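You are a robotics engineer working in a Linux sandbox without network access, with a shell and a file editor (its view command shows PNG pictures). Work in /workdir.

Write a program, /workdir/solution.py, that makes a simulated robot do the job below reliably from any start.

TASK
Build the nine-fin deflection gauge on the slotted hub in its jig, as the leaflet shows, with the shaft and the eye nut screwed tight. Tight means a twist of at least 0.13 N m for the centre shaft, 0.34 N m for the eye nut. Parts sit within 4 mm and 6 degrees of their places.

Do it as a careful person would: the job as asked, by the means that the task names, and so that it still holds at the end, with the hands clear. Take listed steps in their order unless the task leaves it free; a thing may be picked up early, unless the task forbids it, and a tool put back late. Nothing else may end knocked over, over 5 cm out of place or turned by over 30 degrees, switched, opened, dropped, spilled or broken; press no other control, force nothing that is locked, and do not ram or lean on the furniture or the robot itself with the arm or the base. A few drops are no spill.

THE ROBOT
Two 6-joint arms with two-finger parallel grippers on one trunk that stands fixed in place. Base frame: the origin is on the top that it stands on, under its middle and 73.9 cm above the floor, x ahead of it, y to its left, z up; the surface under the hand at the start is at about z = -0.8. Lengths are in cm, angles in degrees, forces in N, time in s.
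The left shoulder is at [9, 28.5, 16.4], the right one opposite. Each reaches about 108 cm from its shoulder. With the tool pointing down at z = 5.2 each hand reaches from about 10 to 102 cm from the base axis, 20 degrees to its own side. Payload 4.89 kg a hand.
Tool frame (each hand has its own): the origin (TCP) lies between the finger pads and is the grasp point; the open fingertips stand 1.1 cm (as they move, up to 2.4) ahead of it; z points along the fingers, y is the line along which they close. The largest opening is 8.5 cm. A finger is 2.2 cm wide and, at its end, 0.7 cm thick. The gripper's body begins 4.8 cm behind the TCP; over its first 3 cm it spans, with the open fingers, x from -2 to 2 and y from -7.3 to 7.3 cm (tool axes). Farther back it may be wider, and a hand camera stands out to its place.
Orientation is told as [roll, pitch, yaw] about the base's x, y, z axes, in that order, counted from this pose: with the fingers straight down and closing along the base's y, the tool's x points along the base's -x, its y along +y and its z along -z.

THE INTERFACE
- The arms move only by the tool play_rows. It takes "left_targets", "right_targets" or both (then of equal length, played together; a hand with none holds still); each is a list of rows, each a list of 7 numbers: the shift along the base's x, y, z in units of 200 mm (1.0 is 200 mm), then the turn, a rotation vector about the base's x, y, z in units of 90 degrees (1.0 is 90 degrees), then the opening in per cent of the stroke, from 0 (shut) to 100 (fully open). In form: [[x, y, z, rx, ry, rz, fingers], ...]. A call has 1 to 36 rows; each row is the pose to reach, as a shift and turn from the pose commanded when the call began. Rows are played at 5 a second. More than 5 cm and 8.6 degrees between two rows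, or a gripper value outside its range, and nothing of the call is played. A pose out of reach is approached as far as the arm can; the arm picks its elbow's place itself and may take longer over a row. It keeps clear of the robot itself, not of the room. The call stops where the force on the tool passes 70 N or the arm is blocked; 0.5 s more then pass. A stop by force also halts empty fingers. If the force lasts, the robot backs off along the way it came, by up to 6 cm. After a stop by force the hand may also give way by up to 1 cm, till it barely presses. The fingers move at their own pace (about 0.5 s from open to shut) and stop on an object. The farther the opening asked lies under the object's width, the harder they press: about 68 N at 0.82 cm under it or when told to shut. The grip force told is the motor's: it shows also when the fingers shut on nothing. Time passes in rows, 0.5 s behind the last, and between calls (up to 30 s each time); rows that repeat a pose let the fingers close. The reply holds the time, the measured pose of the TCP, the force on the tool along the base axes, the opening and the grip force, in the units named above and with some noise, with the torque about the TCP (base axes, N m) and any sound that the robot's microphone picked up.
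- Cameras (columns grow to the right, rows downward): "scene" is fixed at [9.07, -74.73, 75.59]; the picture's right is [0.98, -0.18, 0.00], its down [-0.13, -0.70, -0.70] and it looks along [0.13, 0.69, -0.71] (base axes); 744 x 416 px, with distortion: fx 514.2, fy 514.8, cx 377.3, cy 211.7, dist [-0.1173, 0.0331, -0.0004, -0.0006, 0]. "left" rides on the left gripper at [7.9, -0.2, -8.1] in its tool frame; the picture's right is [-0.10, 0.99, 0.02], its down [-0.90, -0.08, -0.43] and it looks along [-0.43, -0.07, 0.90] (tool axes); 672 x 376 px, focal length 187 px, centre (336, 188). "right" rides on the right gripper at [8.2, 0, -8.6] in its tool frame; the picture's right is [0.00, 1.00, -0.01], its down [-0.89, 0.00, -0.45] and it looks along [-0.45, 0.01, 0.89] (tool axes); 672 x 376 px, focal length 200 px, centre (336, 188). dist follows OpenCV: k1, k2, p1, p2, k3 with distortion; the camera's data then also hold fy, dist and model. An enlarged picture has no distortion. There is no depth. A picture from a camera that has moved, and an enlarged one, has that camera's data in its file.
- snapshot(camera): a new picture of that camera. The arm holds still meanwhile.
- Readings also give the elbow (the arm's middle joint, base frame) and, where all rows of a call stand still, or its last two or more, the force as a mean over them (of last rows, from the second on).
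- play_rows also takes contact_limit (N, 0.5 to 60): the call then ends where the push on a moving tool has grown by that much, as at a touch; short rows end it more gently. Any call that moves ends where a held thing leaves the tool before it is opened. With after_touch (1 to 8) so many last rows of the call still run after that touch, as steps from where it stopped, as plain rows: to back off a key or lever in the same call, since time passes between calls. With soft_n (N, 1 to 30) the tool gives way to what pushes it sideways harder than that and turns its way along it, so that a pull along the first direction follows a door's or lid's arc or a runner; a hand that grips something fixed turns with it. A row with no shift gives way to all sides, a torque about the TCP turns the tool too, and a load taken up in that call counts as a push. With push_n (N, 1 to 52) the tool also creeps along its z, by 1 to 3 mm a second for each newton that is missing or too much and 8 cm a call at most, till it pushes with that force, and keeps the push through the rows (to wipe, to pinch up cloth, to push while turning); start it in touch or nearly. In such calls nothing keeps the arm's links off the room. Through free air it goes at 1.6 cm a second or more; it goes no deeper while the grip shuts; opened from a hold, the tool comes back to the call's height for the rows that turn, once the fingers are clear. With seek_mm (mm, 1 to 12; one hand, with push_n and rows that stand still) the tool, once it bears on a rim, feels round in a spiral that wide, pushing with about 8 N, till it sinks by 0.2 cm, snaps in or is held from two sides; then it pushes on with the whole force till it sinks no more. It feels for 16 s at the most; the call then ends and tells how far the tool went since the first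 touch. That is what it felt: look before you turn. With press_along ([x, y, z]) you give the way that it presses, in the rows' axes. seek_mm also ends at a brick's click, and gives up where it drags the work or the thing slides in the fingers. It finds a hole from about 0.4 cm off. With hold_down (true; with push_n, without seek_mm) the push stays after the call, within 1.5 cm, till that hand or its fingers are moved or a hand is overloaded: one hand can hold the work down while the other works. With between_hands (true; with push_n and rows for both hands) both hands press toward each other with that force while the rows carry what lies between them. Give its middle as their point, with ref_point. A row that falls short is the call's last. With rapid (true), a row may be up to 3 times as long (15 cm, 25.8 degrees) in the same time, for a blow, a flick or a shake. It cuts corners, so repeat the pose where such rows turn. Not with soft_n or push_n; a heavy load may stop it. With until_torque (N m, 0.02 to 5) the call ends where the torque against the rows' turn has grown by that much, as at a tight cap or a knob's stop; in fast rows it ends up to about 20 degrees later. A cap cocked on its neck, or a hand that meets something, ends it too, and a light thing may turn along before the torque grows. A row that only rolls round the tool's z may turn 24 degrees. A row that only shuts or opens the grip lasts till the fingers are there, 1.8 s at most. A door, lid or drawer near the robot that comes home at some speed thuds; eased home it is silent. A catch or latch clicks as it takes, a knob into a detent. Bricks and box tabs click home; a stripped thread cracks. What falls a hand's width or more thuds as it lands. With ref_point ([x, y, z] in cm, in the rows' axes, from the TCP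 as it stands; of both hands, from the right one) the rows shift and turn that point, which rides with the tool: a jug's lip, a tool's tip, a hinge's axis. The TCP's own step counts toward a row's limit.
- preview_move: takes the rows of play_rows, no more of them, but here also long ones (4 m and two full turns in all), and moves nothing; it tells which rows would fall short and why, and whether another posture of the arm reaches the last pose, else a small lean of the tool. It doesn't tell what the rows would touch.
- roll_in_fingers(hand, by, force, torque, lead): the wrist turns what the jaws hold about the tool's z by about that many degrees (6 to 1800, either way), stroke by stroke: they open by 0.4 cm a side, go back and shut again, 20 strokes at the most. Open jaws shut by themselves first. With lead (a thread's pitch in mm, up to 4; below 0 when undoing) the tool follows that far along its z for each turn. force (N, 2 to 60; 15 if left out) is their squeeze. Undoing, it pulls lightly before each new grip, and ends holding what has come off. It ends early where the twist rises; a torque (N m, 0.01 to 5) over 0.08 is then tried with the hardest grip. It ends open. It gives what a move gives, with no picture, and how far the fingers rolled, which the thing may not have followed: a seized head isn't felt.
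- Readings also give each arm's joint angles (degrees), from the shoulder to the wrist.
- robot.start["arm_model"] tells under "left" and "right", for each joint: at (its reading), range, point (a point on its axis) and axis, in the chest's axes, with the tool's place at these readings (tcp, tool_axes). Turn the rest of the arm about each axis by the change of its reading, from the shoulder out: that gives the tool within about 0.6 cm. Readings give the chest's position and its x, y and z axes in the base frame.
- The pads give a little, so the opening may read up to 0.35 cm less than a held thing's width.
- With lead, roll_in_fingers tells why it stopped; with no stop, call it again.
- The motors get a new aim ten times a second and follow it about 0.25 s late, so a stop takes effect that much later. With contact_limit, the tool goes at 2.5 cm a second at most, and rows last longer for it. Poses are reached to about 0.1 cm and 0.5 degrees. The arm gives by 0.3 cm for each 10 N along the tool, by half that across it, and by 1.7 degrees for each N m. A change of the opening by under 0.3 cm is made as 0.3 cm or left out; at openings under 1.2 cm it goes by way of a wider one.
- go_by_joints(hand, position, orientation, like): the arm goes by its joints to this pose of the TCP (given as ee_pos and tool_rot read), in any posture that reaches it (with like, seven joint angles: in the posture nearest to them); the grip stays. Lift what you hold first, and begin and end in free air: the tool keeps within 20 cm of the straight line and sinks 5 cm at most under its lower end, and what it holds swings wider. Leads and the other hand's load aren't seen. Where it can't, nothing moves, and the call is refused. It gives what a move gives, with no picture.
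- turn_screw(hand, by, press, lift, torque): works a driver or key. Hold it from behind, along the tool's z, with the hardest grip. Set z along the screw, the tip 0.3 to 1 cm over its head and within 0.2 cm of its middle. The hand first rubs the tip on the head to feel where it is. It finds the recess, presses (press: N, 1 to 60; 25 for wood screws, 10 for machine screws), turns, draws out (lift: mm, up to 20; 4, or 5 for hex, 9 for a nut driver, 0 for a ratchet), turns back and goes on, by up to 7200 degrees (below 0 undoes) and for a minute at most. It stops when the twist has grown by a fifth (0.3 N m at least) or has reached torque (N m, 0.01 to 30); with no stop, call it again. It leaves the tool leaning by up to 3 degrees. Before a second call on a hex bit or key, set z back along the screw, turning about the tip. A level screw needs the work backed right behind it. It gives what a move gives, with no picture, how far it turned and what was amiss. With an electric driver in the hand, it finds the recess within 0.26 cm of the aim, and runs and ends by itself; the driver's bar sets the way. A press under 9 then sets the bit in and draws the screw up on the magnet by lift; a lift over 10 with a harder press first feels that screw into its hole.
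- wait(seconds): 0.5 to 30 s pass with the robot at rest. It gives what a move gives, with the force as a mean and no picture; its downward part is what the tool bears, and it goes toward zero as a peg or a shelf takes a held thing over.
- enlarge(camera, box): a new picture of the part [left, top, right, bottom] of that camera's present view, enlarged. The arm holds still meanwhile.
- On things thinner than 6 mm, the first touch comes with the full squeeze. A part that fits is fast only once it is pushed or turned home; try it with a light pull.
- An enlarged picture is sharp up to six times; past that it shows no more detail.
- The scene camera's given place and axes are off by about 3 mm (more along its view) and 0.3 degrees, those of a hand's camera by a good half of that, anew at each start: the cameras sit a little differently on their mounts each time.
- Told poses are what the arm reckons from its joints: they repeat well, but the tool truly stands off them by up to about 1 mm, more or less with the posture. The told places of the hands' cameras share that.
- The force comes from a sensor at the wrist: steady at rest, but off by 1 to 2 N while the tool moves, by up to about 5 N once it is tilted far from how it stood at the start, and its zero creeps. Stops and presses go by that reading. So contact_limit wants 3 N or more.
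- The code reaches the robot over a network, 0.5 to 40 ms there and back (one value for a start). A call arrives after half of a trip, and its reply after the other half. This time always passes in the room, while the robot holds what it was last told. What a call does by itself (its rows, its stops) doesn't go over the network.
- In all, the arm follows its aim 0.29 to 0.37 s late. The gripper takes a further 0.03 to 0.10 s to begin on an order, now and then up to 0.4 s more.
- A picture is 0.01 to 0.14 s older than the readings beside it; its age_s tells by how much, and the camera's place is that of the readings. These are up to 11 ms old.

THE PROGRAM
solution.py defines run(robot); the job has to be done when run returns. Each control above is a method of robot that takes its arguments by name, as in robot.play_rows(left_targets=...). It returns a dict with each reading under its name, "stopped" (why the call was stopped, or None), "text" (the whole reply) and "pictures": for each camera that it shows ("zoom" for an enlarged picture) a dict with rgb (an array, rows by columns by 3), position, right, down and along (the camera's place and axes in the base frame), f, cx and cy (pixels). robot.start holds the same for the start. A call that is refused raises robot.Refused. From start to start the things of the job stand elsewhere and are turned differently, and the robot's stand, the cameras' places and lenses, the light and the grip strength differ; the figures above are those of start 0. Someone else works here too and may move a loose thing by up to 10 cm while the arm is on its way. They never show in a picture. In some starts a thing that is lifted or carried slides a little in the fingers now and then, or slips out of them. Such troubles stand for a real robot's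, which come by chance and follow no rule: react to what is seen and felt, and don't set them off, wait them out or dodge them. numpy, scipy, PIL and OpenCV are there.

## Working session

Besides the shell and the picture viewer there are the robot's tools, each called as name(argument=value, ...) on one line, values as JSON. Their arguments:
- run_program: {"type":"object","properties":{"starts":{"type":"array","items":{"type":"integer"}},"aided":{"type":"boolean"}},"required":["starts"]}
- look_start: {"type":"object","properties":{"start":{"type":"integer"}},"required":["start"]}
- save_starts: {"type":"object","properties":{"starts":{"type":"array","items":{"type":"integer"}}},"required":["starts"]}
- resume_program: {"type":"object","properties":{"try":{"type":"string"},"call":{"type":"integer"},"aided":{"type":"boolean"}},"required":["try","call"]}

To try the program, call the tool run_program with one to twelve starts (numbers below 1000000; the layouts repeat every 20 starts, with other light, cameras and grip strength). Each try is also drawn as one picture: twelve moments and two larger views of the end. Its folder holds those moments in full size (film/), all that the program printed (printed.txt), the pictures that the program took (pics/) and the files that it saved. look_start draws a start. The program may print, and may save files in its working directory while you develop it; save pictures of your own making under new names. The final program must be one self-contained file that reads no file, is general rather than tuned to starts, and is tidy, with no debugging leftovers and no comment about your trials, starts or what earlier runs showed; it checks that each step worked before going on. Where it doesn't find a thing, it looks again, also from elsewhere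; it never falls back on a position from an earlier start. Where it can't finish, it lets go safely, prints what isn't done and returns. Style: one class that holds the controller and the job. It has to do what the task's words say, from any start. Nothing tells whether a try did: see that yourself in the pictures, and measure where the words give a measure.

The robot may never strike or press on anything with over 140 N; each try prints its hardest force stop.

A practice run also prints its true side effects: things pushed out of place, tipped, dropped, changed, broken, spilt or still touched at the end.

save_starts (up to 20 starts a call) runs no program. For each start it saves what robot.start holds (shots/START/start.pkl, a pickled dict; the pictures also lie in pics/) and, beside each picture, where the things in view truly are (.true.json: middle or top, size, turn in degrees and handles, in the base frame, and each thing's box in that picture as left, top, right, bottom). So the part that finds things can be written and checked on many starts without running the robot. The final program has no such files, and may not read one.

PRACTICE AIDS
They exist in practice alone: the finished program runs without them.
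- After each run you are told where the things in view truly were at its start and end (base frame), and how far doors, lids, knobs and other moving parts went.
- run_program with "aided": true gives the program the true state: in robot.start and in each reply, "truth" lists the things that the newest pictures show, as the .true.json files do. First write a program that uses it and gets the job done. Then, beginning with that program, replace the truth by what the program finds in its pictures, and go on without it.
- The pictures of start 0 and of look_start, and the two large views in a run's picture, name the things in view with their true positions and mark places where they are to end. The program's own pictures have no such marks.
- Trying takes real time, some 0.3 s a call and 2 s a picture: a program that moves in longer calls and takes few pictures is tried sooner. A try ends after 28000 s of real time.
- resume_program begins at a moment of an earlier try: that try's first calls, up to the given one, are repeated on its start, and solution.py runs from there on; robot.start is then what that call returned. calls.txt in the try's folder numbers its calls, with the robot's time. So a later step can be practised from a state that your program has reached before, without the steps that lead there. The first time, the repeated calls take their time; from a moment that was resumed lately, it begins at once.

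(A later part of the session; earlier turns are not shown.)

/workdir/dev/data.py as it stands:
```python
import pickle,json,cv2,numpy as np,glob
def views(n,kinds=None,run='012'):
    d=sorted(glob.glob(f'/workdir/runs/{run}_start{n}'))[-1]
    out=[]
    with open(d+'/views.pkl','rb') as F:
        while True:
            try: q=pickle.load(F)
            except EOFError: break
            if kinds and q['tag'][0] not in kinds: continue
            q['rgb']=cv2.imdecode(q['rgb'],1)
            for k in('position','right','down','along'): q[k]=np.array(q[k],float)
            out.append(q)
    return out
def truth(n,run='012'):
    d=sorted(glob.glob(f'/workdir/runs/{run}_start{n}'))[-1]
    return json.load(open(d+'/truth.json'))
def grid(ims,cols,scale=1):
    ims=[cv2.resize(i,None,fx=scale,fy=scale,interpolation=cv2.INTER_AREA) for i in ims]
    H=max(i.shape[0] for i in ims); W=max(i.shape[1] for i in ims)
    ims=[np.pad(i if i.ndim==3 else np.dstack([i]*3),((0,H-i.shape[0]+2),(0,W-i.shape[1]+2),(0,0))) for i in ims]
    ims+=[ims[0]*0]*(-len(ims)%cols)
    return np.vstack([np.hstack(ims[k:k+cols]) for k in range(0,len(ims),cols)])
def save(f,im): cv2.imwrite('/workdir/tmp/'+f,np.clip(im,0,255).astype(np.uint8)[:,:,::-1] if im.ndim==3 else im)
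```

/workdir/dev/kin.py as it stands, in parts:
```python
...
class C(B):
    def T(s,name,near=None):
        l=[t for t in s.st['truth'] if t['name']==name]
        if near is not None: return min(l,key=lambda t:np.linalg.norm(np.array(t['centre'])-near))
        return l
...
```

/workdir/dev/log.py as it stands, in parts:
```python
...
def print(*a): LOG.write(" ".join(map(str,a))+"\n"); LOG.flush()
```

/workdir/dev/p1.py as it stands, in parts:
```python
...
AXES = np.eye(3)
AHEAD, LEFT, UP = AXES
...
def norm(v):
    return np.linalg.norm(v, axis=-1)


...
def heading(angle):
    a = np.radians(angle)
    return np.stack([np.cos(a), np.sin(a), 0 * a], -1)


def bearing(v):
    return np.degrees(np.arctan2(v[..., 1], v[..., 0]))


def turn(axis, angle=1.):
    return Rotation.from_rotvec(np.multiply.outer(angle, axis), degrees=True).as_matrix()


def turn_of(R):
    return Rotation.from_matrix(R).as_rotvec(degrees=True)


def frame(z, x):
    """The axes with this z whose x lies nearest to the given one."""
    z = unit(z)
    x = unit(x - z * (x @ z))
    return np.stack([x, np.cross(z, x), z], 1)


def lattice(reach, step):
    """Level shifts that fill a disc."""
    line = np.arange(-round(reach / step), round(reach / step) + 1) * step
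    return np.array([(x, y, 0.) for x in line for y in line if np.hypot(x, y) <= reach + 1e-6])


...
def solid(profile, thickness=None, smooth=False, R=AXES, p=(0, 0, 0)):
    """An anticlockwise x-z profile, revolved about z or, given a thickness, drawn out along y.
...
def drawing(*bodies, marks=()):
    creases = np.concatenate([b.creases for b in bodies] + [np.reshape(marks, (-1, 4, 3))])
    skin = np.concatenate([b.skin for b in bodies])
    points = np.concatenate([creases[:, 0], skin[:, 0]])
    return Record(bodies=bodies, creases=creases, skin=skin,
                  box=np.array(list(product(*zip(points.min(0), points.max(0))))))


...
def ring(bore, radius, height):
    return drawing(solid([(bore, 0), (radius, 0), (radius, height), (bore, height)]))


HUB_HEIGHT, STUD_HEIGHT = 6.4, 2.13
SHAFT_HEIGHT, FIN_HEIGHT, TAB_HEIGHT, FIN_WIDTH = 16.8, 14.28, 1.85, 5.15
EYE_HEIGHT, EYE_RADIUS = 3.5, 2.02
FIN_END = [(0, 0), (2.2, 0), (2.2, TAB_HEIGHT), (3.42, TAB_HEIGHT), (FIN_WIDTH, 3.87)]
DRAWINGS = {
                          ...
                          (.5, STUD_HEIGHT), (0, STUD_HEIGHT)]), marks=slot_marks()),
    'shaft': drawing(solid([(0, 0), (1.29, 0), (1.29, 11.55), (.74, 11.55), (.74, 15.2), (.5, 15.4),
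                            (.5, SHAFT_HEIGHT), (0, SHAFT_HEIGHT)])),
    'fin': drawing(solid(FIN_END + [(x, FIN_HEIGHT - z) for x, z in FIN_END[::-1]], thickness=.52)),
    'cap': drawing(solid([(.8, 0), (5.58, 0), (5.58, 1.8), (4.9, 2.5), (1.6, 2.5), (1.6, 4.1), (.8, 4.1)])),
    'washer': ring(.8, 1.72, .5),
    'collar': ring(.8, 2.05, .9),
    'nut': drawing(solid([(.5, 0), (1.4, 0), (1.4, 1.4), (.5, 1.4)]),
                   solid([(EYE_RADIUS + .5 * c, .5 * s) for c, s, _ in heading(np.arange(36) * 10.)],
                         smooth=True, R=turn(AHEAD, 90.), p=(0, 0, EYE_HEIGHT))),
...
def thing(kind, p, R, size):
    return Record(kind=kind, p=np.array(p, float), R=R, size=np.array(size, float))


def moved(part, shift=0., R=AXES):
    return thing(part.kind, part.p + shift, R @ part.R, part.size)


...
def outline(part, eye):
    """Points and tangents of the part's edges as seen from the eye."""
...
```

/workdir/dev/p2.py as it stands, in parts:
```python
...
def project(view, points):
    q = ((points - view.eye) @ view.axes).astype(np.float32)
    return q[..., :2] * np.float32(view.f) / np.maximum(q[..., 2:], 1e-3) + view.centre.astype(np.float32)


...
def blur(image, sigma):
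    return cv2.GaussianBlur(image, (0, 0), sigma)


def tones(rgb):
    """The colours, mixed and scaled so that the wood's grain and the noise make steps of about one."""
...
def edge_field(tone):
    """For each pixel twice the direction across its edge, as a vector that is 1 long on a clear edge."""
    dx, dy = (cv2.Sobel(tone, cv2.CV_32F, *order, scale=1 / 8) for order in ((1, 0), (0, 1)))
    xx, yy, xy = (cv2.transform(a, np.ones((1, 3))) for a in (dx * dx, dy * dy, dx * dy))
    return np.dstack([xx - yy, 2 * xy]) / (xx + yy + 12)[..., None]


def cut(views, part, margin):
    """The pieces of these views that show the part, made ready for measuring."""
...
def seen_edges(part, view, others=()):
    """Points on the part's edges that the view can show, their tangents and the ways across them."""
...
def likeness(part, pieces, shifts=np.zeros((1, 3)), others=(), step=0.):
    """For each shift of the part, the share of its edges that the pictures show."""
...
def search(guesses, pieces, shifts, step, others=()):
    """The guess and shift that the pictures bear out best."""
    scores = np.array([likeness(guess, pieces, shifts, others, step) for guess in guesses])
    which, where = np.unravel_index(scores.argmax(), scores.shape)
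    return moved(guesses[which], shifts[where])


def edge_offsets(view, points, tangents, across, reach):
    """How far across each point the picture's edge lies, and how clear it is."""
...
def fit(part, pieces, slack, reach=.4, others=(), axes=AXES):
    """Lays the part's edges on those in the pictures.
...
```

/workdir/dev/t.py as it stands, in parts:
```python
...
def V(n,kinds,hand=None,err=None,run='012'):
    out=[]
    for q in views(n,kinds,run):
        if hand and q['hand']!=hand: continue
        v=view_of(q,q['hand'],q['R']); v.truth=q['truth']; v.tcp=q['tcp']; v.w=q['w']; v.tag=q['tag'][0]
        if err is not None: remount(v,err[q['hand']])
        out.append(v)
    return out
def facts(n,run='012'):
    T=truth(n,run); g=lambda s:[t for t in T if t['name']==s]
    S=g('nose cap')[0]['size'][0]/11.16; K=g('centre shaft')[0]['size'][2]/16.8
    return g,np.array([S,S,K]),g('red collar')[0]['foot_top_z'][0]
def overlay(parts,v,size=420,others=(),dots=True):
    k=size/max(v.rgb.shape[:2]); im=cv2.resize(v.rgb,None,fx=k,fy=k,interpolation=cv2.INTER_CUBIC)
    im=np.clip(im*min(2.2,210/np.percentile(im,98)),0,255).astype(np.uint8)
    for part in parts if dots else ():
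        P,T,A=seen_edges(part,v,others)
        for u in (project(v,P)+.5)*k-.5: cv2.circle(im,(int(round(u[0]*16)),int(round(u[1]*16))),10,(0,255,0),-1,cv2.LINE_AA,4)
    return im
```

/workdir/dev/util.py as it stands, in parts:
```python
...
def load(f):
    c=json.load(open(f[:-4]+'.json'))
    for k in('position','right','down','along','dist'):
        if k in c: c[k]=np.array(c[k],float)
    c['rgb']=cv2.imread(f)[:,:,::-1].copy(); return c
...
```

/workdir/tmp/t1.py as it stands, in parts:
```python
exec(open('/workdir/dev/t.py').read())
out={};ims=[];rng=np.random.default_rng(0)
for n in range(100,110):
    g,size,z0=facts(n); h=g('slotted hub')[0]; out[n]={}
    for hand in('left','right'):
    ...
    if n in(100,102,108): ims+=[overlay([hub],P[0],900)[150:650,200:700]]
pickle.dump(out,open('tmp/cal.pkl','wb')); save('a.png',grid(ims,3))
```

View /workdir/tmp/a.png

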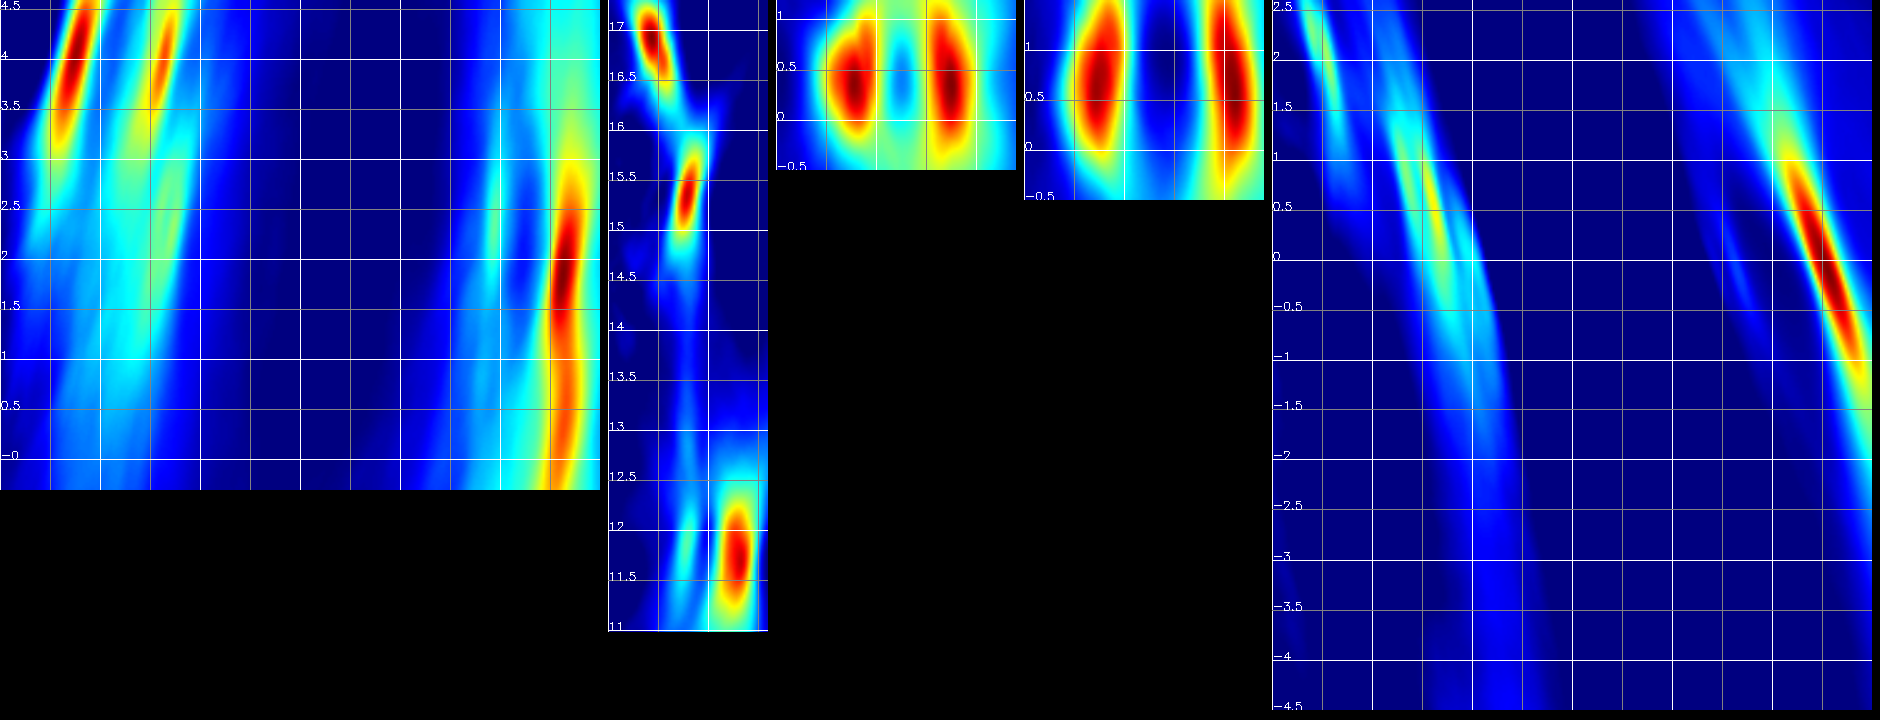

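```bash
cd /workdir && python3 - <<'E'
s=open('dev/p1.py').read()
s=s.replace("""[(0, 0), (1.29, 0), (1.29, 11.55), (.74, 11.55), (.74, 15.2), (.5, 15.4),
                            (.5, SHAFT_HEIGHT), (0, SHAFT_HEIGHT)]""","""[(0, 0), (1.29, 0), (1.29, 11.65), (.75, 11.65), (.75, 15.25), (.5, 15.45),
                            (.5, SHAFT_HEIGHT), (0, SHAFT_HEIGHT)]""")
s=s.replace("[(.8, 0), (5.58, 0), (5.58, 1.8), (4.9, 2.5), (1.6, 2.5), (1.6, 4.1), (.8, 4.1)]","[(.78, 0), (5.58, 0), (5.58, 1.85), (4.95, 2.4), (1.6, 2.4), (1.6, 4.1), (.78, 4.1)]").replace("ring(.8,","ring(.78,")
open('dev/p1.py','w').write(s)
E
cat >> dev/t.py <<'E'
NAMES={'cap':'nose cap','shaft':'centre shaft','washer':'brass washer','collar':'red collar','nut':'eye nut','fin':'gauge fin'}
def true_thing(k,t,size):
    c=np.array(t['centre'])
    if k=='nut':
        a=np.radians(t['tilt']); ax=heading(t['yaw']-90.)*np.sin(a)+UP*np.cos(a); R=frame(ax,np.cross(UP,ax)); return thing(k,c-ax*3*size[2],R,size)
    if k=='fin': return thing(k,c-heading(t['yaw'])*FIN_WIDTH/2*size[0]-UP*FIN_HEIGHT/2*size[2],turn(UP,t['yaw']),size)
    return thing(k,[*c[:2],t['foot_top_z'][0]],AXES,size)
E
cat > tmp/t4.py <<'E'
exec(open('/workdir/dev/t.py').read())
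cal=pickle.load(open('tmp/cal.pkl','rb')); ims=[]
for n in (101,104,107):
    g,size,z0=facts(n); sv=V(n,['survey'],err=cal[n])
    for k in ('nut','shaft','cap','fin'):
        vs=V(n,[NAMES[k] if k!='fin' else 'finlow'],err=cal[n])[:2]; hand=vs[0].hand
        t=g(NAMES[k])[0] if k!='fin' else sorted(g(NAMES[k]),key=lambda t:norm(t['centre']-vs[0].tcp))[1]
        p0=true_thing(k,t,size); P=cut(vs+[v for v in sv if v.hand==hand],p0,.0)
        part=fit(search([moved(p0,UP*z) for z in(-.2,0,.2)],P,lattice(.5,.07),.07),P,[1,1,.3]+([3,3,5] if k=='nut' else [0,0,3] if k=='fin' else []),.2)
        print(n,k,part.p-p0.p,turn_of(part.R@p0.R.T),likeness(part,P[:2]),likeness(part,P[2:]))
        ims.append(overlay([part],P[0 if k=='fin' else 1],480))
save('a.png',grid(ims,4))
E
export OMP_NUM_THREADS=1; python3 tmp/t4.py
```

```text
101 nut [ 0.027  0.077 -0.119] [3.348 1.663 2.691] [0.483] [0.508]
101 shaft [-0.059  0.068  0.095] [0. 0. 0.] [0.577] [0.467]
101 cap [0.031 0.05  0.048] [0. 0. 0.] [0.701] [0.646]
101 fin [-0.067  0.068 -0.072] [0.    0.    0.258] [0.671] [0.566]
104 nut [ 0.217  0.071 -0.008] [-1.245  2.139 -1.224] [0.345] [0.476]
104 shaft [-0.013  0.069  0.018] [0. 0. 0.] [0.497] [0.422]
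104 cap [-0.047  0.065 -0.091] [0. 0. 0.] [0.705] [0.565]
104 fin [-0.037 -0.025  0.238] [ 0.     0.    -0.219] [0.536] [0.475]
107 nut [-0.079  0.165  0.104] [-2.281  3.704  0.966] [0.539] [0.539]
107 shaft [-0.058  0.024  0.033] [0. 0. 0.] [0.564] [0.526]
107 cap [ 0.048 -0.013  0.069] [0. 0. 0.] [0.727] [0.595]
107 fin [-0.021 -0.072  0.14 ] [ 0.     0.    -0.238] [0.684] [0.534]
```

View /workdir/tmp/a.png

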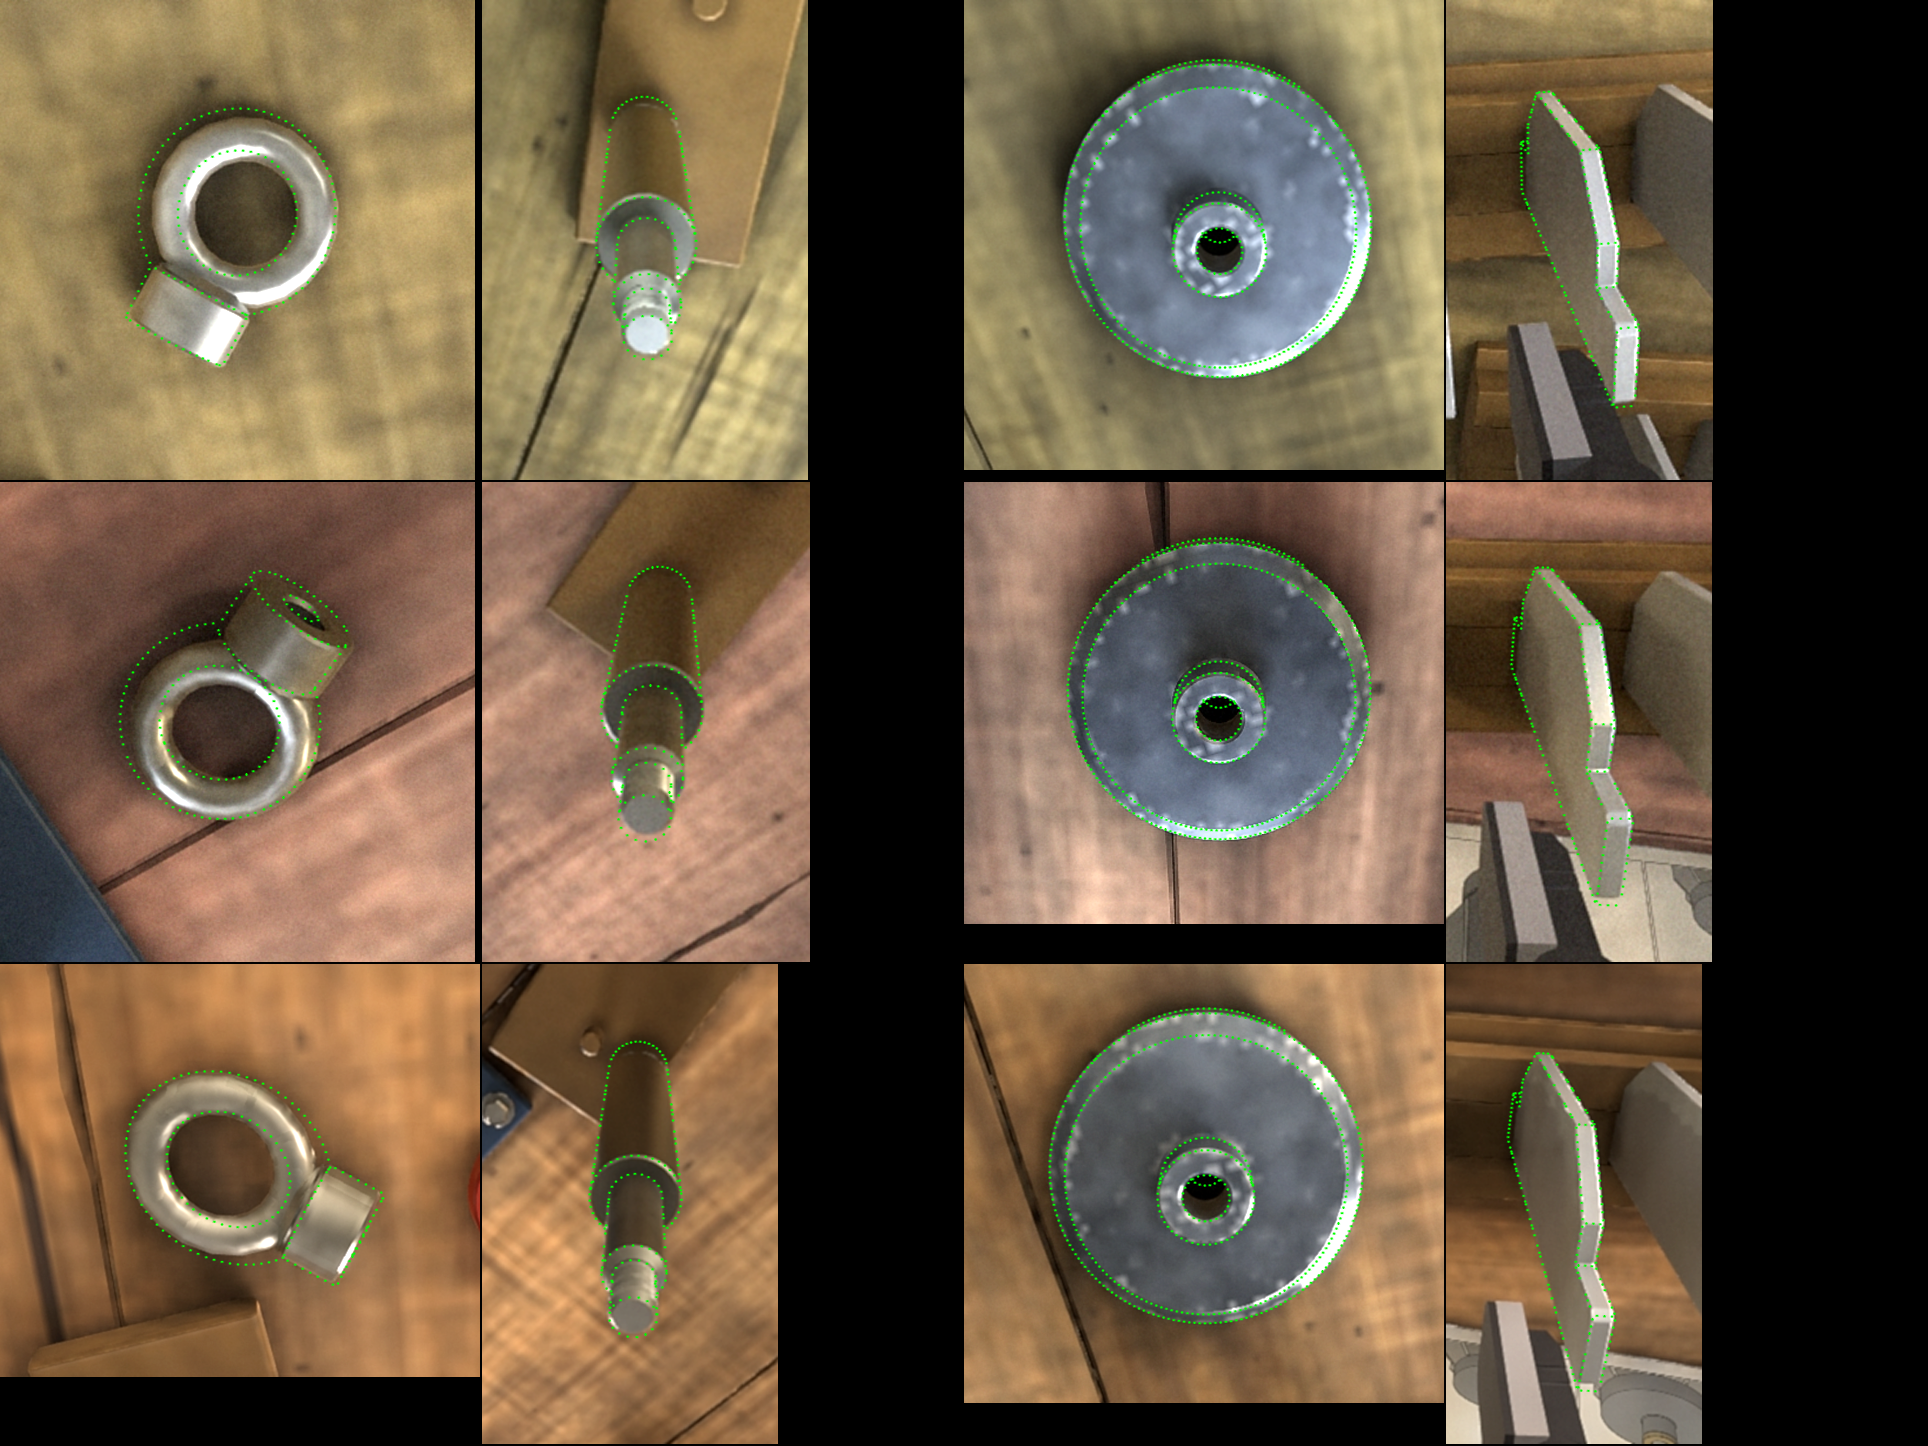

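```bash
cd /workdir && cat > tmp/t5.py <<'E'
exec(open('/workdir/dev/t.py').read())
cal=pickle.load(open('tmp/cal.pkl','rb')); k=sys.argv[1]
def make(q):
    if k=='nut': return drawing(solid([(.5,0),(q[0],0),(q[0],q[1]),(.5,q[1])]),solid([(q[2]+q[3]*c,q[3]*s) for c,s,_ in heading(np.arange(36)*10.)],smooth=True,R=turn(AHEAD,90.),p=(0,0,q[4])))
    if k=='fin':
        e=[(0,0),(q[0],0),(q[1],q[2]),(q[3],q[2]),(q[4],q[5])]; return drawing(solid(e+[(x,q[7]-z) for x,z in e[::-1]],thickness=q[6]))
    if k=='shaft': return drawing(solid([(0,0),(q[0],0),(q[0],q[1]),(q[2],q[1]),(q[2],q[3]),(q[4],q[5]),(q[4],q[6]),(q[7],16.8),(0,16.8)]))
q=np.array({'nut':[1.38,1.4,1.82,.52,3.6],'fin':[2.2,2.2,1.85,3.42,5.15,3.87,.52,14.28],'shaft':[1.29,11.65,.75,15.25,.5,15.45,16.7,.42]}[k]); DRAWINGS[k]=make(q)
C=[]
for n in (100,101,102,104,106,107,108,109):
    g,size,z0=facts(n); sv=V(n,['survey'],err=cal[n]); size[:2]=cal[n]['hubleft']['size'][:2]
    vs=V(n,[NAMES[k]] if k!='fin' else ['finlow','finhigh'],err=cal[n])[:2]; hand=vs[0].hand
    t=g(NAMES[k])[0] if k!='fin' else sorted(g(NAMES[k]),key=lambda t:norm(t['centre']-vs[0].tcp))[1]
    p0=true_thing(k,t,size); P=cut(vs+[v for v in sv if v.hand==hand],p0,.0)[:7]
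    oth=[true_thing(k,u,size) for u in g(NAMES[k]) if 0<norm(np.array(u['centre'])-t['centre'])<6]
    C.append([search([moved(p0,UP*z) for z in(-.2,0,.2)],P,lattice(.5,.07),.07),P,oth,p0])
sl=[1,1,.3]+([3,3,5] if k=='nut' else [0,0,3] if k=='fin' else [])
def cost(q):
    DRAWINGS[k]=make(q); tot=[]
    for c in C:
        for v in c[1]:
            e=seen_edges(c[0],v,c[2])
            if len(e[0]): o,w=edge_offsets(v,*e,.1); tot.append(w*np.exp(-(o/.06)**2/2))
    return np.concatenate(tot).mean()
for it in range(4):
    for c in C: c[0]=fit(c[0],c[1],sl,.15,c[2])
    for i in range(len(q)):
        d=np.array([-.06,-.03,0,.03,.06]); y=[cost(q+np.eye(len(q))[i]*x) for x in d]; a,b,_=np.polyfit(d,y,2); q[i]+=np.clip(-b/2/a if a<0 else np.sign(b)*.05,-.08,.08)
    print(k,q,cost(q),flush=True)
print(np.array([np.r_[(c[0].p-c[3].p)@c[3].R,turn_of(c[3].R.T@c[0].R)] for c in C]))
E
export OMP_NUM_THREADS=1; (python3 tmp/t5.py nut; python3 tmp/t5.py shaft) > tmp/o1.txt & python3 tmp/t5.py fin > tmp/o2.txt; wait; cat tmp/o1.txt tmp/o2.txt
```

```text
nut [1.374 1.405 1.808 0.494 3.59 ] 0.641988848697334
nut [1.371 1.406 1.802 0.487 3.584] 0.6480737150939191
nut [1.369 1.405 1.799 0.485 3.574] 0.649704831415137
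nut [1.369 1.398 1.798 0.484 3.565] 0.651761500832415
[[-0.083 -0.133  0.039 -0.819  0.306  1.001]
 [-0.03  -0.015 -0.04   0.471 -0.087  0.851]
 [-0.075  0.043  0.023  1.305 -0.28  -3.686]
 [-0.088 -0.042  0.013  0.674 -0.011 -0.103]
 [-0.016  0.148 -0.112  0.889 -1.422 -1.74 ]
 [ 0.145  0.102 -0.077  0.472 -0.638 -1.394]
 [-0.056  0.084 -0.08  -0.982 -0.156  1.323]
 [-0.029  0.029 -0.157  0.98   0.005  2.143]]
shaft [ 1.276 11.57   0.747 15.246  0.495 15.459 16.729  0.431] 0.5855792079638679
shaft [ 1.274 11.58   0.746 15.224  0.488 15.409 16.768  0.431] 0.5889004355949472
shaft [ 1.274 11.583  0.746 15.227  0.474 15.371 16.792  0.431] 0.5904573319634837
shaft [ 1.274 11.589  0.746 15.216  0.463 15.371 16.81   0.431] 0.591452800764588
[[-0.059 -0.067 -0.032  0.     0.     0.   ]
 [-0.059  0.065  0.134  0.     0.     0.   ]
 [-0.058 -0.001 -0.005  0.     0.     0.   ]
 [-0.006  0.107  0.007  0.     0.     0.   ]
 [-0.067  0.007  0.044  0.     0.     0.   ]
 [-0.08   0.027  0.05   0.     0.     0.   ]
 [-0.104 -0.001  0.145  0.     0.     0.   ]
 [ 0.004  0.024 -0.058  0.     0.     0.   ]]
fin [ 2.28   2.28   1.798  3.4    5.147  3.877  0.534 14.249] 0.6704408885671437
fin [ 2.248  2.261  1.796  3.4    5.149  3.873  0.539 14.234] 0.6719285375101665
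fin [ 2.24   2.257  1.791  3.4    5.148  3.875  0.541 14.22 ] 0.6721520252068388
fin [ 2.246  2.256  1.789  3.399  5.146  3.869  0.542 14.207] 0.6739769740665893
[[-0.032 -0.042  0.082  0.     0.    -0.414]
 [ 0.041 -0.093  0.     0.     0.     0.518]
 [ 0.022 -0.082 -0.106  0.     0.    -0.559]
 [ 0.043  0.028  0.267  0.     0.    -0.264]
 [ 0.06  -0.111  0.051  0.     0.     0.159]
 [ 0.015  0.042  0.154  0.     0.    -0.106]
 [-0.035  0.148  0.146  0.     0.    -0.313]
 [-0.002 -0.056 -0.099  0.     0.     0.486]]
```

```bash
cd /workdir && python3 - <<'E'
s=open('dev/p1.py').read()
s=s.replace("""[(0, 0), (1.29, 0), (1.29, 11.65), (.75, 11.65), (.75, 15.25), (.5, 15.45),
                            (.5, SHAFT_HEIGHT), (0, SHAFT_HEIGHT)]""","""[(0, 0), (1.275, 0), (1.275, 11.6), (.745, 11.6), (.745, 15.23), (.49, 15.4),
                            (.45, SHAFT_HEIGHT), (0, SHAFT_HEIGHT)]""")
s=s.replace("16.8, 14.28, 1.85, 5.15","16.8, 14.26, 1.81, 5.15").replace("= 3.5, 2.02","= 3.57, 1.8").replace("(2.2, 0), (2.2, TAB_HEIGHT), (3.42,","(2.25, 0), (2.25, TAB_HEIGHT), (3.4,").replace("thickness=.52","thickness=.53")
s=s.replace("(1.4, 0), (1.4, 1.4)","(1.37, 0), (1.37, 1.4)").replace("EYE_RADIUS + .5 * c, .5 * s","EYE_RADIUS + .485 * c, .485 * s")
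open('dev/p1.py','w').write(s)
E
cat > tmp/t6.py <<'E'
exec(open('/workdir/dev/t.py').read())
ims=[]
for n,i in ((100,0),(101,7),(103,6),(104,1),(106,6),(109,0)):
    v=V(n,['wide'])[i]; l=np.log(blur(v.rgb.astype(np.float32),1)+3); w=l[...,0]-l[...,2]
    ims+=[v.rgb,cv2.applyColorMap(np.clip((w+.2)/1.4*255,0,255).astype(np.uint8),cv2.COLORMAP_JET)[:,:,::-1]]
save('a.png',grid(ims,4,.72))
E
export OMP_NUM_THREADS=1; python3 tmp/t6.py
```

```text
(no output)
```

View /workdir/tmp/a.png

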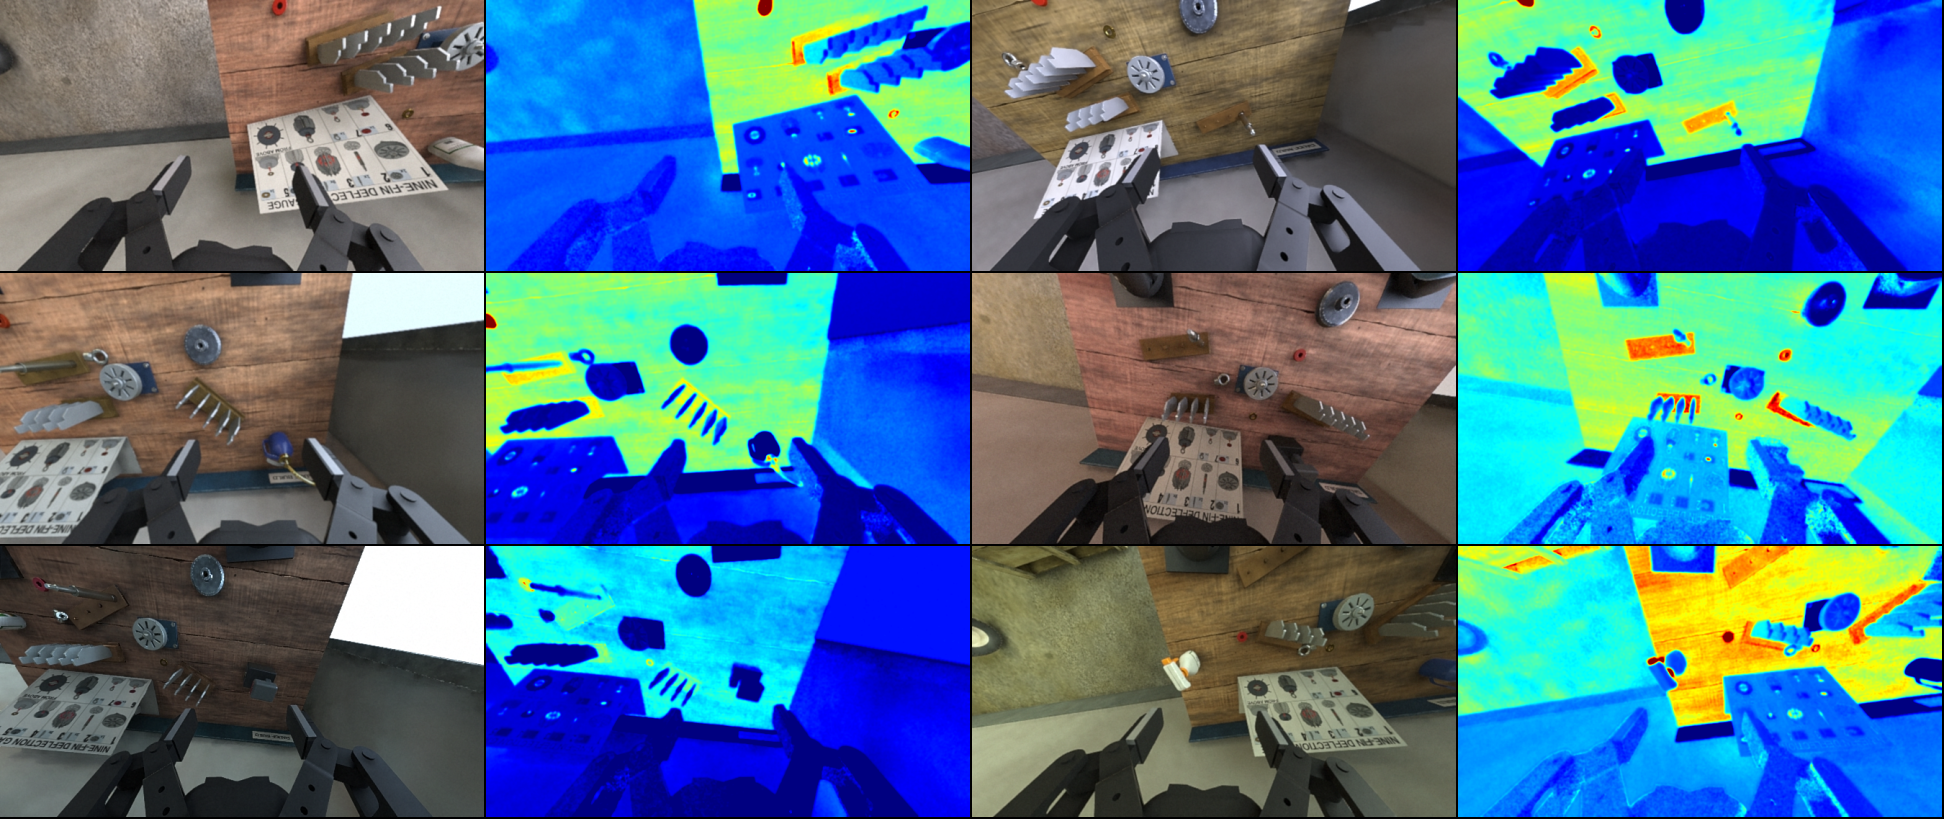

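```bash
cd /workdir && cat >> dev/p2.py <<'E'
# ---------------------------------------------------------------- searching the whole bench

CORNER, EXTENT = np.array([-20., -72., 0.]), np.array([104, 140, 50])
FINE = 8


def unblocked(view):
    """The pixels that the robot itself doesn't cover."""
    mask = np.zeros(view.rgb.shape[:2], np.uint8)
    mask[2:-2, 2:-2] = 1
    rim = heading(np.arange(12) * 30.)
    for ball in view.blind:
        sight = ball[:3] - view.eye
        if sight @ view.axes[:, 2] > ball[3] + .3:
            pixels = project(view, ball[:3] + 1.1 * ball[3] * rim @ frame(sight, view.axes[:, 0]).T)
            cv2.fillConvexPoly(mask, np.clip(pixels, -9999, 9999).astype(np.int32), 0)
    return mask


def from_above(view, image, corner, cells, scale=FINE):
    """The image redrawn on the level plane through the corner; columns run along x, rows along y."""
    lens = np.array([[view.f, 0, view.centre[0]], [0, view.f, view.centre[1]], [0, 0, 1]])
    plane = lens @ view.axes.T @ np.c_[AHEAD / scale, LEFT / scale, corner - view.eye]
    return cv2.warpPerspective(image, plane, tuple(map(int, cells)), flags=cv2.INTER_LINEAR | cv2.WARP_INVERSE_MAP)


def footprint(view, z):
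    """The part of the bench's plan that the view shows at this height: its corner, size and slices."""
    height, width = view.rgb.shape[:2]
    rays = np.c_[(np.array(list(product((0, width), (0, height)))) - view.centre) / view.f, np.ones(4)] @ view.axes.T
    spots = (view.eye + rays * (z - view.eye[2]) / np.minimum(rays[:, 2:], -.2) - CORNER)[:, :2] * FINE
    low = np.clip(spots.min(0), 0, EXTENT[:2] * FINE - 8).astype(int)
    high = np.clip(spots.max(0), low + 8, EXTENT[:2] * FINE).astype(int)
    return np.r_[CORNER[:2] + low / FINE, z], high - low, np.s_[low[1]:high[1], low[0]:high[0]]


def plan_fields(views, heights):
    """For each height, the edges that the views agree on."""
    total = np.zeros((len(heights), *EXTENT[1::-1] * FINE, 3), np.float32)
    for view in views:
        tone, mask = tones(view.rgb), unblocked(view)
        for layer, z in zip(total, heights):
            corner, cells, place = footprint(view, z)
            valid = cv2.erode(from_above(view, mask, corner, cells), None, iterations=2)
            layer[place] += np.dstack([edge_field(from_above(view, tone, corner, cells)) * valid[..., None], valid])
    return total[..., :2] / (total[..., 2:] + 1)


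def peaks(score, count, apart):
    """The cells of the highest summits of a map, as (row, column)."""
    top = np.argwhere((score == cv2.dilate(score, np.ones((2 * apart + 1,) * 2))) & (score > 0))
    return top[np.argsort(-score[tuple(top.T)])[:count]]


def candidates(views, guesses, heights, count):
    """The places where the edges that a guess has at these heights show best."""
    fields, best, which = plan_fields(views, heights), 0, 0
    for index, guess in enumerate(guesses):
        points, tangents = outline(guess, guess.p + (1, 1, 300))
        cells = np.round((points - guess.p)[:, 1::-1] * FINE).astype(int)
        half, twice, score, used = abs(cells).max() + 2, heading(2 * bearing(tangents)), 0, 0
        for field, z in zip(fields, heights):
            near = (abs(points[:, 2] - z) < .6) & (abs(tangents[:, 2]) < .5)
            used += near.sum()
            for channel in (0, 1):
                kernel = np.zeros((2 * half + 1,) * 2, np.float32)
                np.add.at(kernel, tuple((cells[near] + half).T), -twice[near, channel])
                score = score + cv2.filter2D(field[..., channel], -1, blur(kernel, .6), borderType=cv2.BORDER_CONSTANT)
        which, best = np.where(score / used > best, index, which), np.maximum(best, score / used)
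    return [moved(guesses[which[row, column]], (CORNER + (column / FINE, row / FINE, 0)) * LEVEL)
            for row, column in peaks(best, count, FINE)]


def hub_candidates(views):
    """Places with a nine-fold pattern of dark slots, the clearest first."""
    x, y = np.meshgrid(*[np.arange(-4 * FINE, 4 * FINE + 1) / FINE] * 2)
    band = (abs(np.hypot(x, y) - 3.1) < .8).astype(np.float32)
    wave = band / band.sum() * np.exp(9j * np.arctan2(y, x))
    found = []
    for view in views:
        corner, cells, _ = footprint(view, HUB_HEIGHT - .5)
        dark = -np.log(from_above(view, cv2.cvtColor(view.rgb, cv2.COLOR_RGB2GRAY), corner, cells) + np.float32(15))
        swing = cv2.filter2D(dark, -1, wave.real) + 1j * cv2.filter2D(dark, -1, wave.imag)
        mean, square = (cv2.filter2D(a, -1, band / band.sum()) for a in (dark, dark * dark))
        score = abs(swing) / np.sqrt(abs(square - mean * mean) + .01)
        for row, column in peaks(score, 1, FINE):
            found.append((score[row, column], thing('hub', corner + (column / FINE, row / FINE, 0),
                                                    turn(UP, np.angle(swing[row, column], deg=True) / 9), (.95, .95, 1))))
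    return [hub for _, hub in sorted(found, key=lambda pair: -pair[0])]


def bench_height(views, middle, span):
    """The height at which the views show the same grain of the wood round this point."""
    greys = [np.log(cv2.cvtColor(view.rgb, cv2.COLOR_RGB2GRAY) + np.float32(15)) for view in views]
    grains = [np.tanh((blur(grey, 1) - blur(grey, 5)) * 30) * unblocked(view) for grey, view in zip(greys, views)]
    heights, scores = middle[2] + np.arange(-span, span, .05), []
    for z in heights:
        plans = np.array([from_above(view, grain, np.r_[middle[:2] - 16, z], (320, 320), 10)
                          for view, grain in zip(views, grains)])
        scores.append((plans.sum(0) ** 2 - (plans ** 2).sum(0)).sum())
    return heights[np.argmax(scores)]


E
cat > tmp/t7.py <<'E'
exec(open('/workdir/dev/t.py').read())
cal=pickle.load(open('tmp/cal.pkl','rb'))
for n in map(int,sys.argv[1:]):
    g,size,z0=facts(n); t0=time.time(); h=g('slotted hub')[0]
    H=hub_candidates(V(n,['survey'])); print(n,'hub',[round(float(norm((c.p-h['centre'])[:2])),1) for c in H[:8]],'%.1f'%((bearing(H[0].R[:,0])-h['yaw']+110)%40-20),'%.1fs'%(time.time()-t0))
    for hand in('left','right')[:1 if n==105 else 2]:
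        hub=Record(**cal[n]['hub'+hand]); z=bench_height(V(n,['calib'],hand,cal[n]),hub.p-UP*6.4,1.5); print('  table %.2f K %.3f'%(z-z0,(hub.p[2]-z)/6.4/size[2]))
    sv=V(n,['survey'],err=cal[n]); K=size[2]
    def lying(a): ax=heading(a)*np.cos(.2)-UP*np.sin(.2); return thing('nut',UP*(z0+1.35*size[0]),frame(ax,np.cross(UP,ax)),size)
    for k,G,hs,cnt in (('cap',[thing('cap',UP*z0,AXES,size)],[1.85*K,4.1*K],4),('washer',[thing('washer',UP*z0,AXES,size)],[.4*K],8),('collar',[thing('collar',UP*z0,AXES,size)],[.7*K],6),
                   ('shaft',[thing('shaft',UP*(z0+1.2*K),AXES,size)],[12.8*K,16.5*K,18*K],6),('nut',[lying(a) for a in np.arange(0,360,15.)],[.8],6),
                   ('fin',[thing('fin',UP*(z0+.8*K),turn(UP,a),size) for a in np.arange(0,360,7.5)],[15.06*K,13.25*K],24)):
        t0=time.time(); C=candidates(sv,G,[z0+x for x in hs],cnt); t1=time.time(); T=[true_thing(k,t,size) for t in g(NAMES[k])]; s=[]
        for c in C:
            P=cut(sorted(sv,key=lambda v:norm(v.eye-c.p))[:16],c,.5); c2=fit(c,P,[.5,.5,.2,0,0,5*(k in('nut','fin'))],.3); d=min(norm((c2.p-t.p)[:2]) for t in T)
            s.append('%s%.2f'%('*' if d<.4 else '~' if d<4 else '',likeness(c2,P)[0]))
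        print('  ',k,' '.join(s),'%.1fs %.1fs'%(t1-t0,time.time()-t1),flush=True)
E
export OMP_NUM_THREADS=1; python3 tmp/t7.py 100 101 102 103 104 > tmp/o1.txt & python3 tmp/t7.py 106 107 108 109 > tmp/o2.txt; wait; cat tmp/o1.txt tmp/o2.txt
```

```text
100 hub [0.3, 0.3, 0.3, 0.6, 0.6, 0.6, 0.6, 21.3] 0.3 0.8s
  table 0.15 K 0.974
  table 0.11 K 0.982
   cap *0.57 0.17 0.19 0.14 0.8s 0.5s
   washer *0.79 0.52 0.45 0.25 0.24 0.24 0.32 0.19 0.4s 0.6s
   collar *0.84 0.43 0.40 0.19 0.18 0.20 0.4s 0.4s
   shaft *0.53 0.10 0.11 0.10 0.16 0.11 0.7s 0.6s
   nut *0.69 ~0.53 0.47 0.45 0.45 0.49 1.9s 0.5s
   fin *0.56 *0.53 *0.54 *0.50 *0.57 *0.53 *0.57 *0.59 *0.62 ~0.18 ~0.19 ~0.16 ~0.16 0.07 0.07 ~0.17 0.10 0.32 ~0.17 0.08 ~0.15 ~0.14 0.22 0.12 6.5s 2.0s
101 hub [0.3, 0.3, 0.4, 0.4, 0.3, 0.3, 0.4, 0.4] 0.3 0.8s
  table 0.06 K 0.980
  table 0.02 K 0.980
   cap *0.65 0.18 0.15 0.08 0.7s 0.8s
   washer *0.81 0.49 0.50 0.29 0.21 0.26 0.20 0.20 0.5s 0.7s
   collar *0.78 0.44 0.40 0.17 0.15 0.16 0.4s 0.5s
   shaft *0.47 0.17 0.07 0.05 0.08 0.11 0.7s 0.6s
   nut *0.67 0.40 0.47 0.40 0.39 0.47 2.0s 0.6s
   fin *0.52 *0.52 *0.56 *0.64 *0.54 *0.59 *0.58 *0.52 ~0.16 ~0.17 ~0.22 *0.52 ~0.22 ~0.14 ~0.17 ~0.15 0.22 0.18 0.13 0.12 0.16 0.19 -0.07 0.17 6.5s 2.4s
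102 hub [0.6, 0.6, 0.4, 0.4, 0.2, 0.5, 0.2, 0.3] 0.2 0.8s
  table 0.05 K 0.984
  table 0.10 K 0.977
   cap *0.59 0.12 0.18 0.13 0.7s 0.6s
   washer *0.67 0.52 0.43 0.28 0.23 0.22 0.24 0.22 0.4s 0.5s
   collar *0.76 0.46 0.40 0.19 0.18 0.22 0.4s 0.4s
   shaft *0.59 0.12 0.15 0.11 0.11 0.05 0.6s 0.5s
   nut *0.70 0.40 0.39 0.42 0.38 0.26 1.9s 1.1s
   fin *0.63 *0.55 *0.62 *0.67 *0.64 *0.57 *0.57 *0.61 *0.59 0.20 ~0.22 ~0.21 ~0.16 ~0.20 ~0.17 ~0.21 ~0.16 ~0.18 0.32 ~0.16 0.15 0.20 0.15 0.24 6.6s 2.5s
103 hub [0.4, 0.5, 0.4, 0.3, 0.3, 0.2, 0.4, 0.5] 0.0 0.7s
  table -0.14 K 0.984
  table 0.13 K 0.977
   cap *0.60 0.19 0.14 0.07 0.6s 0.8s
   washer *0.70 0.37 0.45 0.24 0.22 0.21 0.20 0.21 0.4s 0.6s
   collar *0.84 0.44 0.37 0.18 0.18 0.14 0.4s 0.5s
   shaft *0.55 0.17 0.12 0.06 0.09 0.03 0.6s 0.7s
   nut *0.64 ~0.44 0.37 0.37 0.39 0.36 1.8s 1.1s
   fin *0.57 *0.49 *0.60 *0.45 *0.57 *0.58 *0.44 *0.42 ~0.24 0.21 0.29 ~0.21 0.15 0.13 0.13 0.18 ~0.21 ~0.22 0.14 0.31 0.20 0.30 0.14 0.11 6.3s 1.9s
104 hub [0.6, 0.4, 0.2, 0.2, 0.2, 0.6, 53.6, 35.2] -0.7 0.8s
  table 0.02 K 0.977
  table 0.04 K 0.984
   cap *0.54 0.17 0.08 0.09 0.6s 0.9s
   washer *0.73 0.48 0.43 0.27 0.25 0.18 0.17 0.14 0.4s 0.6s
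   collar *0.86 0.44 0.41 0.16 0.13 0.10 0.4s 0.5s
   shaft *0.44 0.18 0.10 0.07 0.10 0.06 0.6s 0.7s
   nut *0.61 0.42 0.32 0.38 0.29 0.28 1.7s 0.9s
   fin *0.61 *0.48 *0.57 0.45 *0.56 *0.53 *0.53 ~0.18 *0.55 ~0.18 *0.47 0.34 *0.49 0.22 ~0.25 0.20 ~0.18 ~0.17 0.11 0.14 ~0.18 0.10 ~0.20 0.21 6.3s 1.7s
106 hub [0.8, 0.8, 1.1, 0.5, 0.4, 0.4, 1.0, 0.5] 0.2 0.9s
  table 0.06 K 0.978
  table 0.11 K 0.970
   cap *0.62 0.10 0.13 0.11 0.8s 1.0s
   washer *0.73 0.54 0.36 0.30 0.24 0.23 0.23 0.28 0.5s 0.7s
   collar *0.80 0.41 0.31 0.20 0.29 0.17 0.4s 0.5s
   shaft *0.53 0.07 0.15 0.08 0.08 0.09 0.7s 0.7s
   nut ~0.39 0.31 ~0.34 0.29 0.24 0.25 2.0s 1.0s
   fin *0.65 *0.52 *0.52 *0.54 *0.59 *0.60 *0.60 *0.56 *0.55 ~0.21 ~0.21 ~0.20 0.31 ~0.20 ~0.13 ~0.21 ~0.21 ~0.13 0.24 0.26 0.18 0.11 0.17 ~0.15 6.1s 2.1s
107 hub [0.2, 0.1, 0.5, 0.3, 0.3, 0.2, 0.2, 0.2] -0.1 0.7s
  table 0.13 K 0.981
  table 0.13 K 0.981
   cap *0.62 0.25 0.16 ~0.13 0.6s 0.8s
   washer *0.68 0.47 0.39 0.25 0.25 0.19 0.18 0.16 0.4s 0.6s
   collar *0.82 0.44 0.43 0.19 0.16 0.16 0.4s 0.5s
   shaft *0.54 0.14 0.22 0.09 0.04 0.12 0.6s 0.7s
   nut *0.71 0.47 0.41 0.42 0.38 0.35 1.8s 0.6s
   fin *0.63 *0.58 *0.58 *0.61 *0.59 *0.60 *0.56 *0.52 ~0.12 *0.52 ~0.20 ~0.24 ~0.19 0.15 0.17 0.20 ~0.19 0.15 0.18 ~0.19 0.19 0.18 0.17 ~0.20 6.5s 2.2s
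108 hub [0.1, 0.2, 0.1, 0.1, 0.2, 0.4, 0.4, 0.1] 0.4 0.9s
  table 0.08 K 0.976
  table 0.12 K 0.984
   cap *0.68 0.11 0.19 0.18 0.7s 0.6s
   washer *0.64 0.52 0.45 0.27 0.26 0.20 0.18 0.17 0.4s 0.6s
   collar *0.84 0.39 0.31 0.18 0.17 0.16 0.4s 0.6s
   shaft *0.53 0.13 0.10 0.06 0.05 0.08 0.7s 0.7s
   nut *0.64 0.23 0.21 0.30 0.28 0.25 1.9s 0.9s
   fin *0.61 *0.61 *0.57 *0.59 ~0.14 *0.52 *0.49 *0.52 ~0.17 ~0.19 ~0.13 ~0.17 *0.50 0.19 0.21 *0.54 0.11 ~0.15 0.12 0.09 0.21 0.18 0.20 0.15 6.6s 2.2s
109 hub [0.5, 0.3, 0.7, 0.8, 0.2, 0.4, 1.0, 37.8] -0.2 0.9s
  table 0.19 K 0.976
  table 0.05 K 0.984
   cap *0.46 0.18 0.14 0.15 0.7s 0.7s
   washer *0.68 0.46 0.40 0.23 0.30 0.26 0.25 0.25 0.4s 0.7s
   collar *0.73 0.33 0.35 0.20 0.19 0.13 0.4s 0.5s
   shaft *0.48 0.09 0.10 0.04 0.06 0.04 0.6s 0.7s
   nut *0.64 0.34 0.36 0.23 0.25 0.41 1.9s 1.0s
   fin *0.63 *0.61 *0.61 *0.56 *0.57 *0.58 *0.55 *0.55 *0.58 ~0.19 ~0.19 ~0.18 ~0.18 ~0.19 ~0.19 ~0.14 ~0.16 ~0.17 0.10 0.05 0.14 0.15 0.06 0.05 6.4s 2.5s
```

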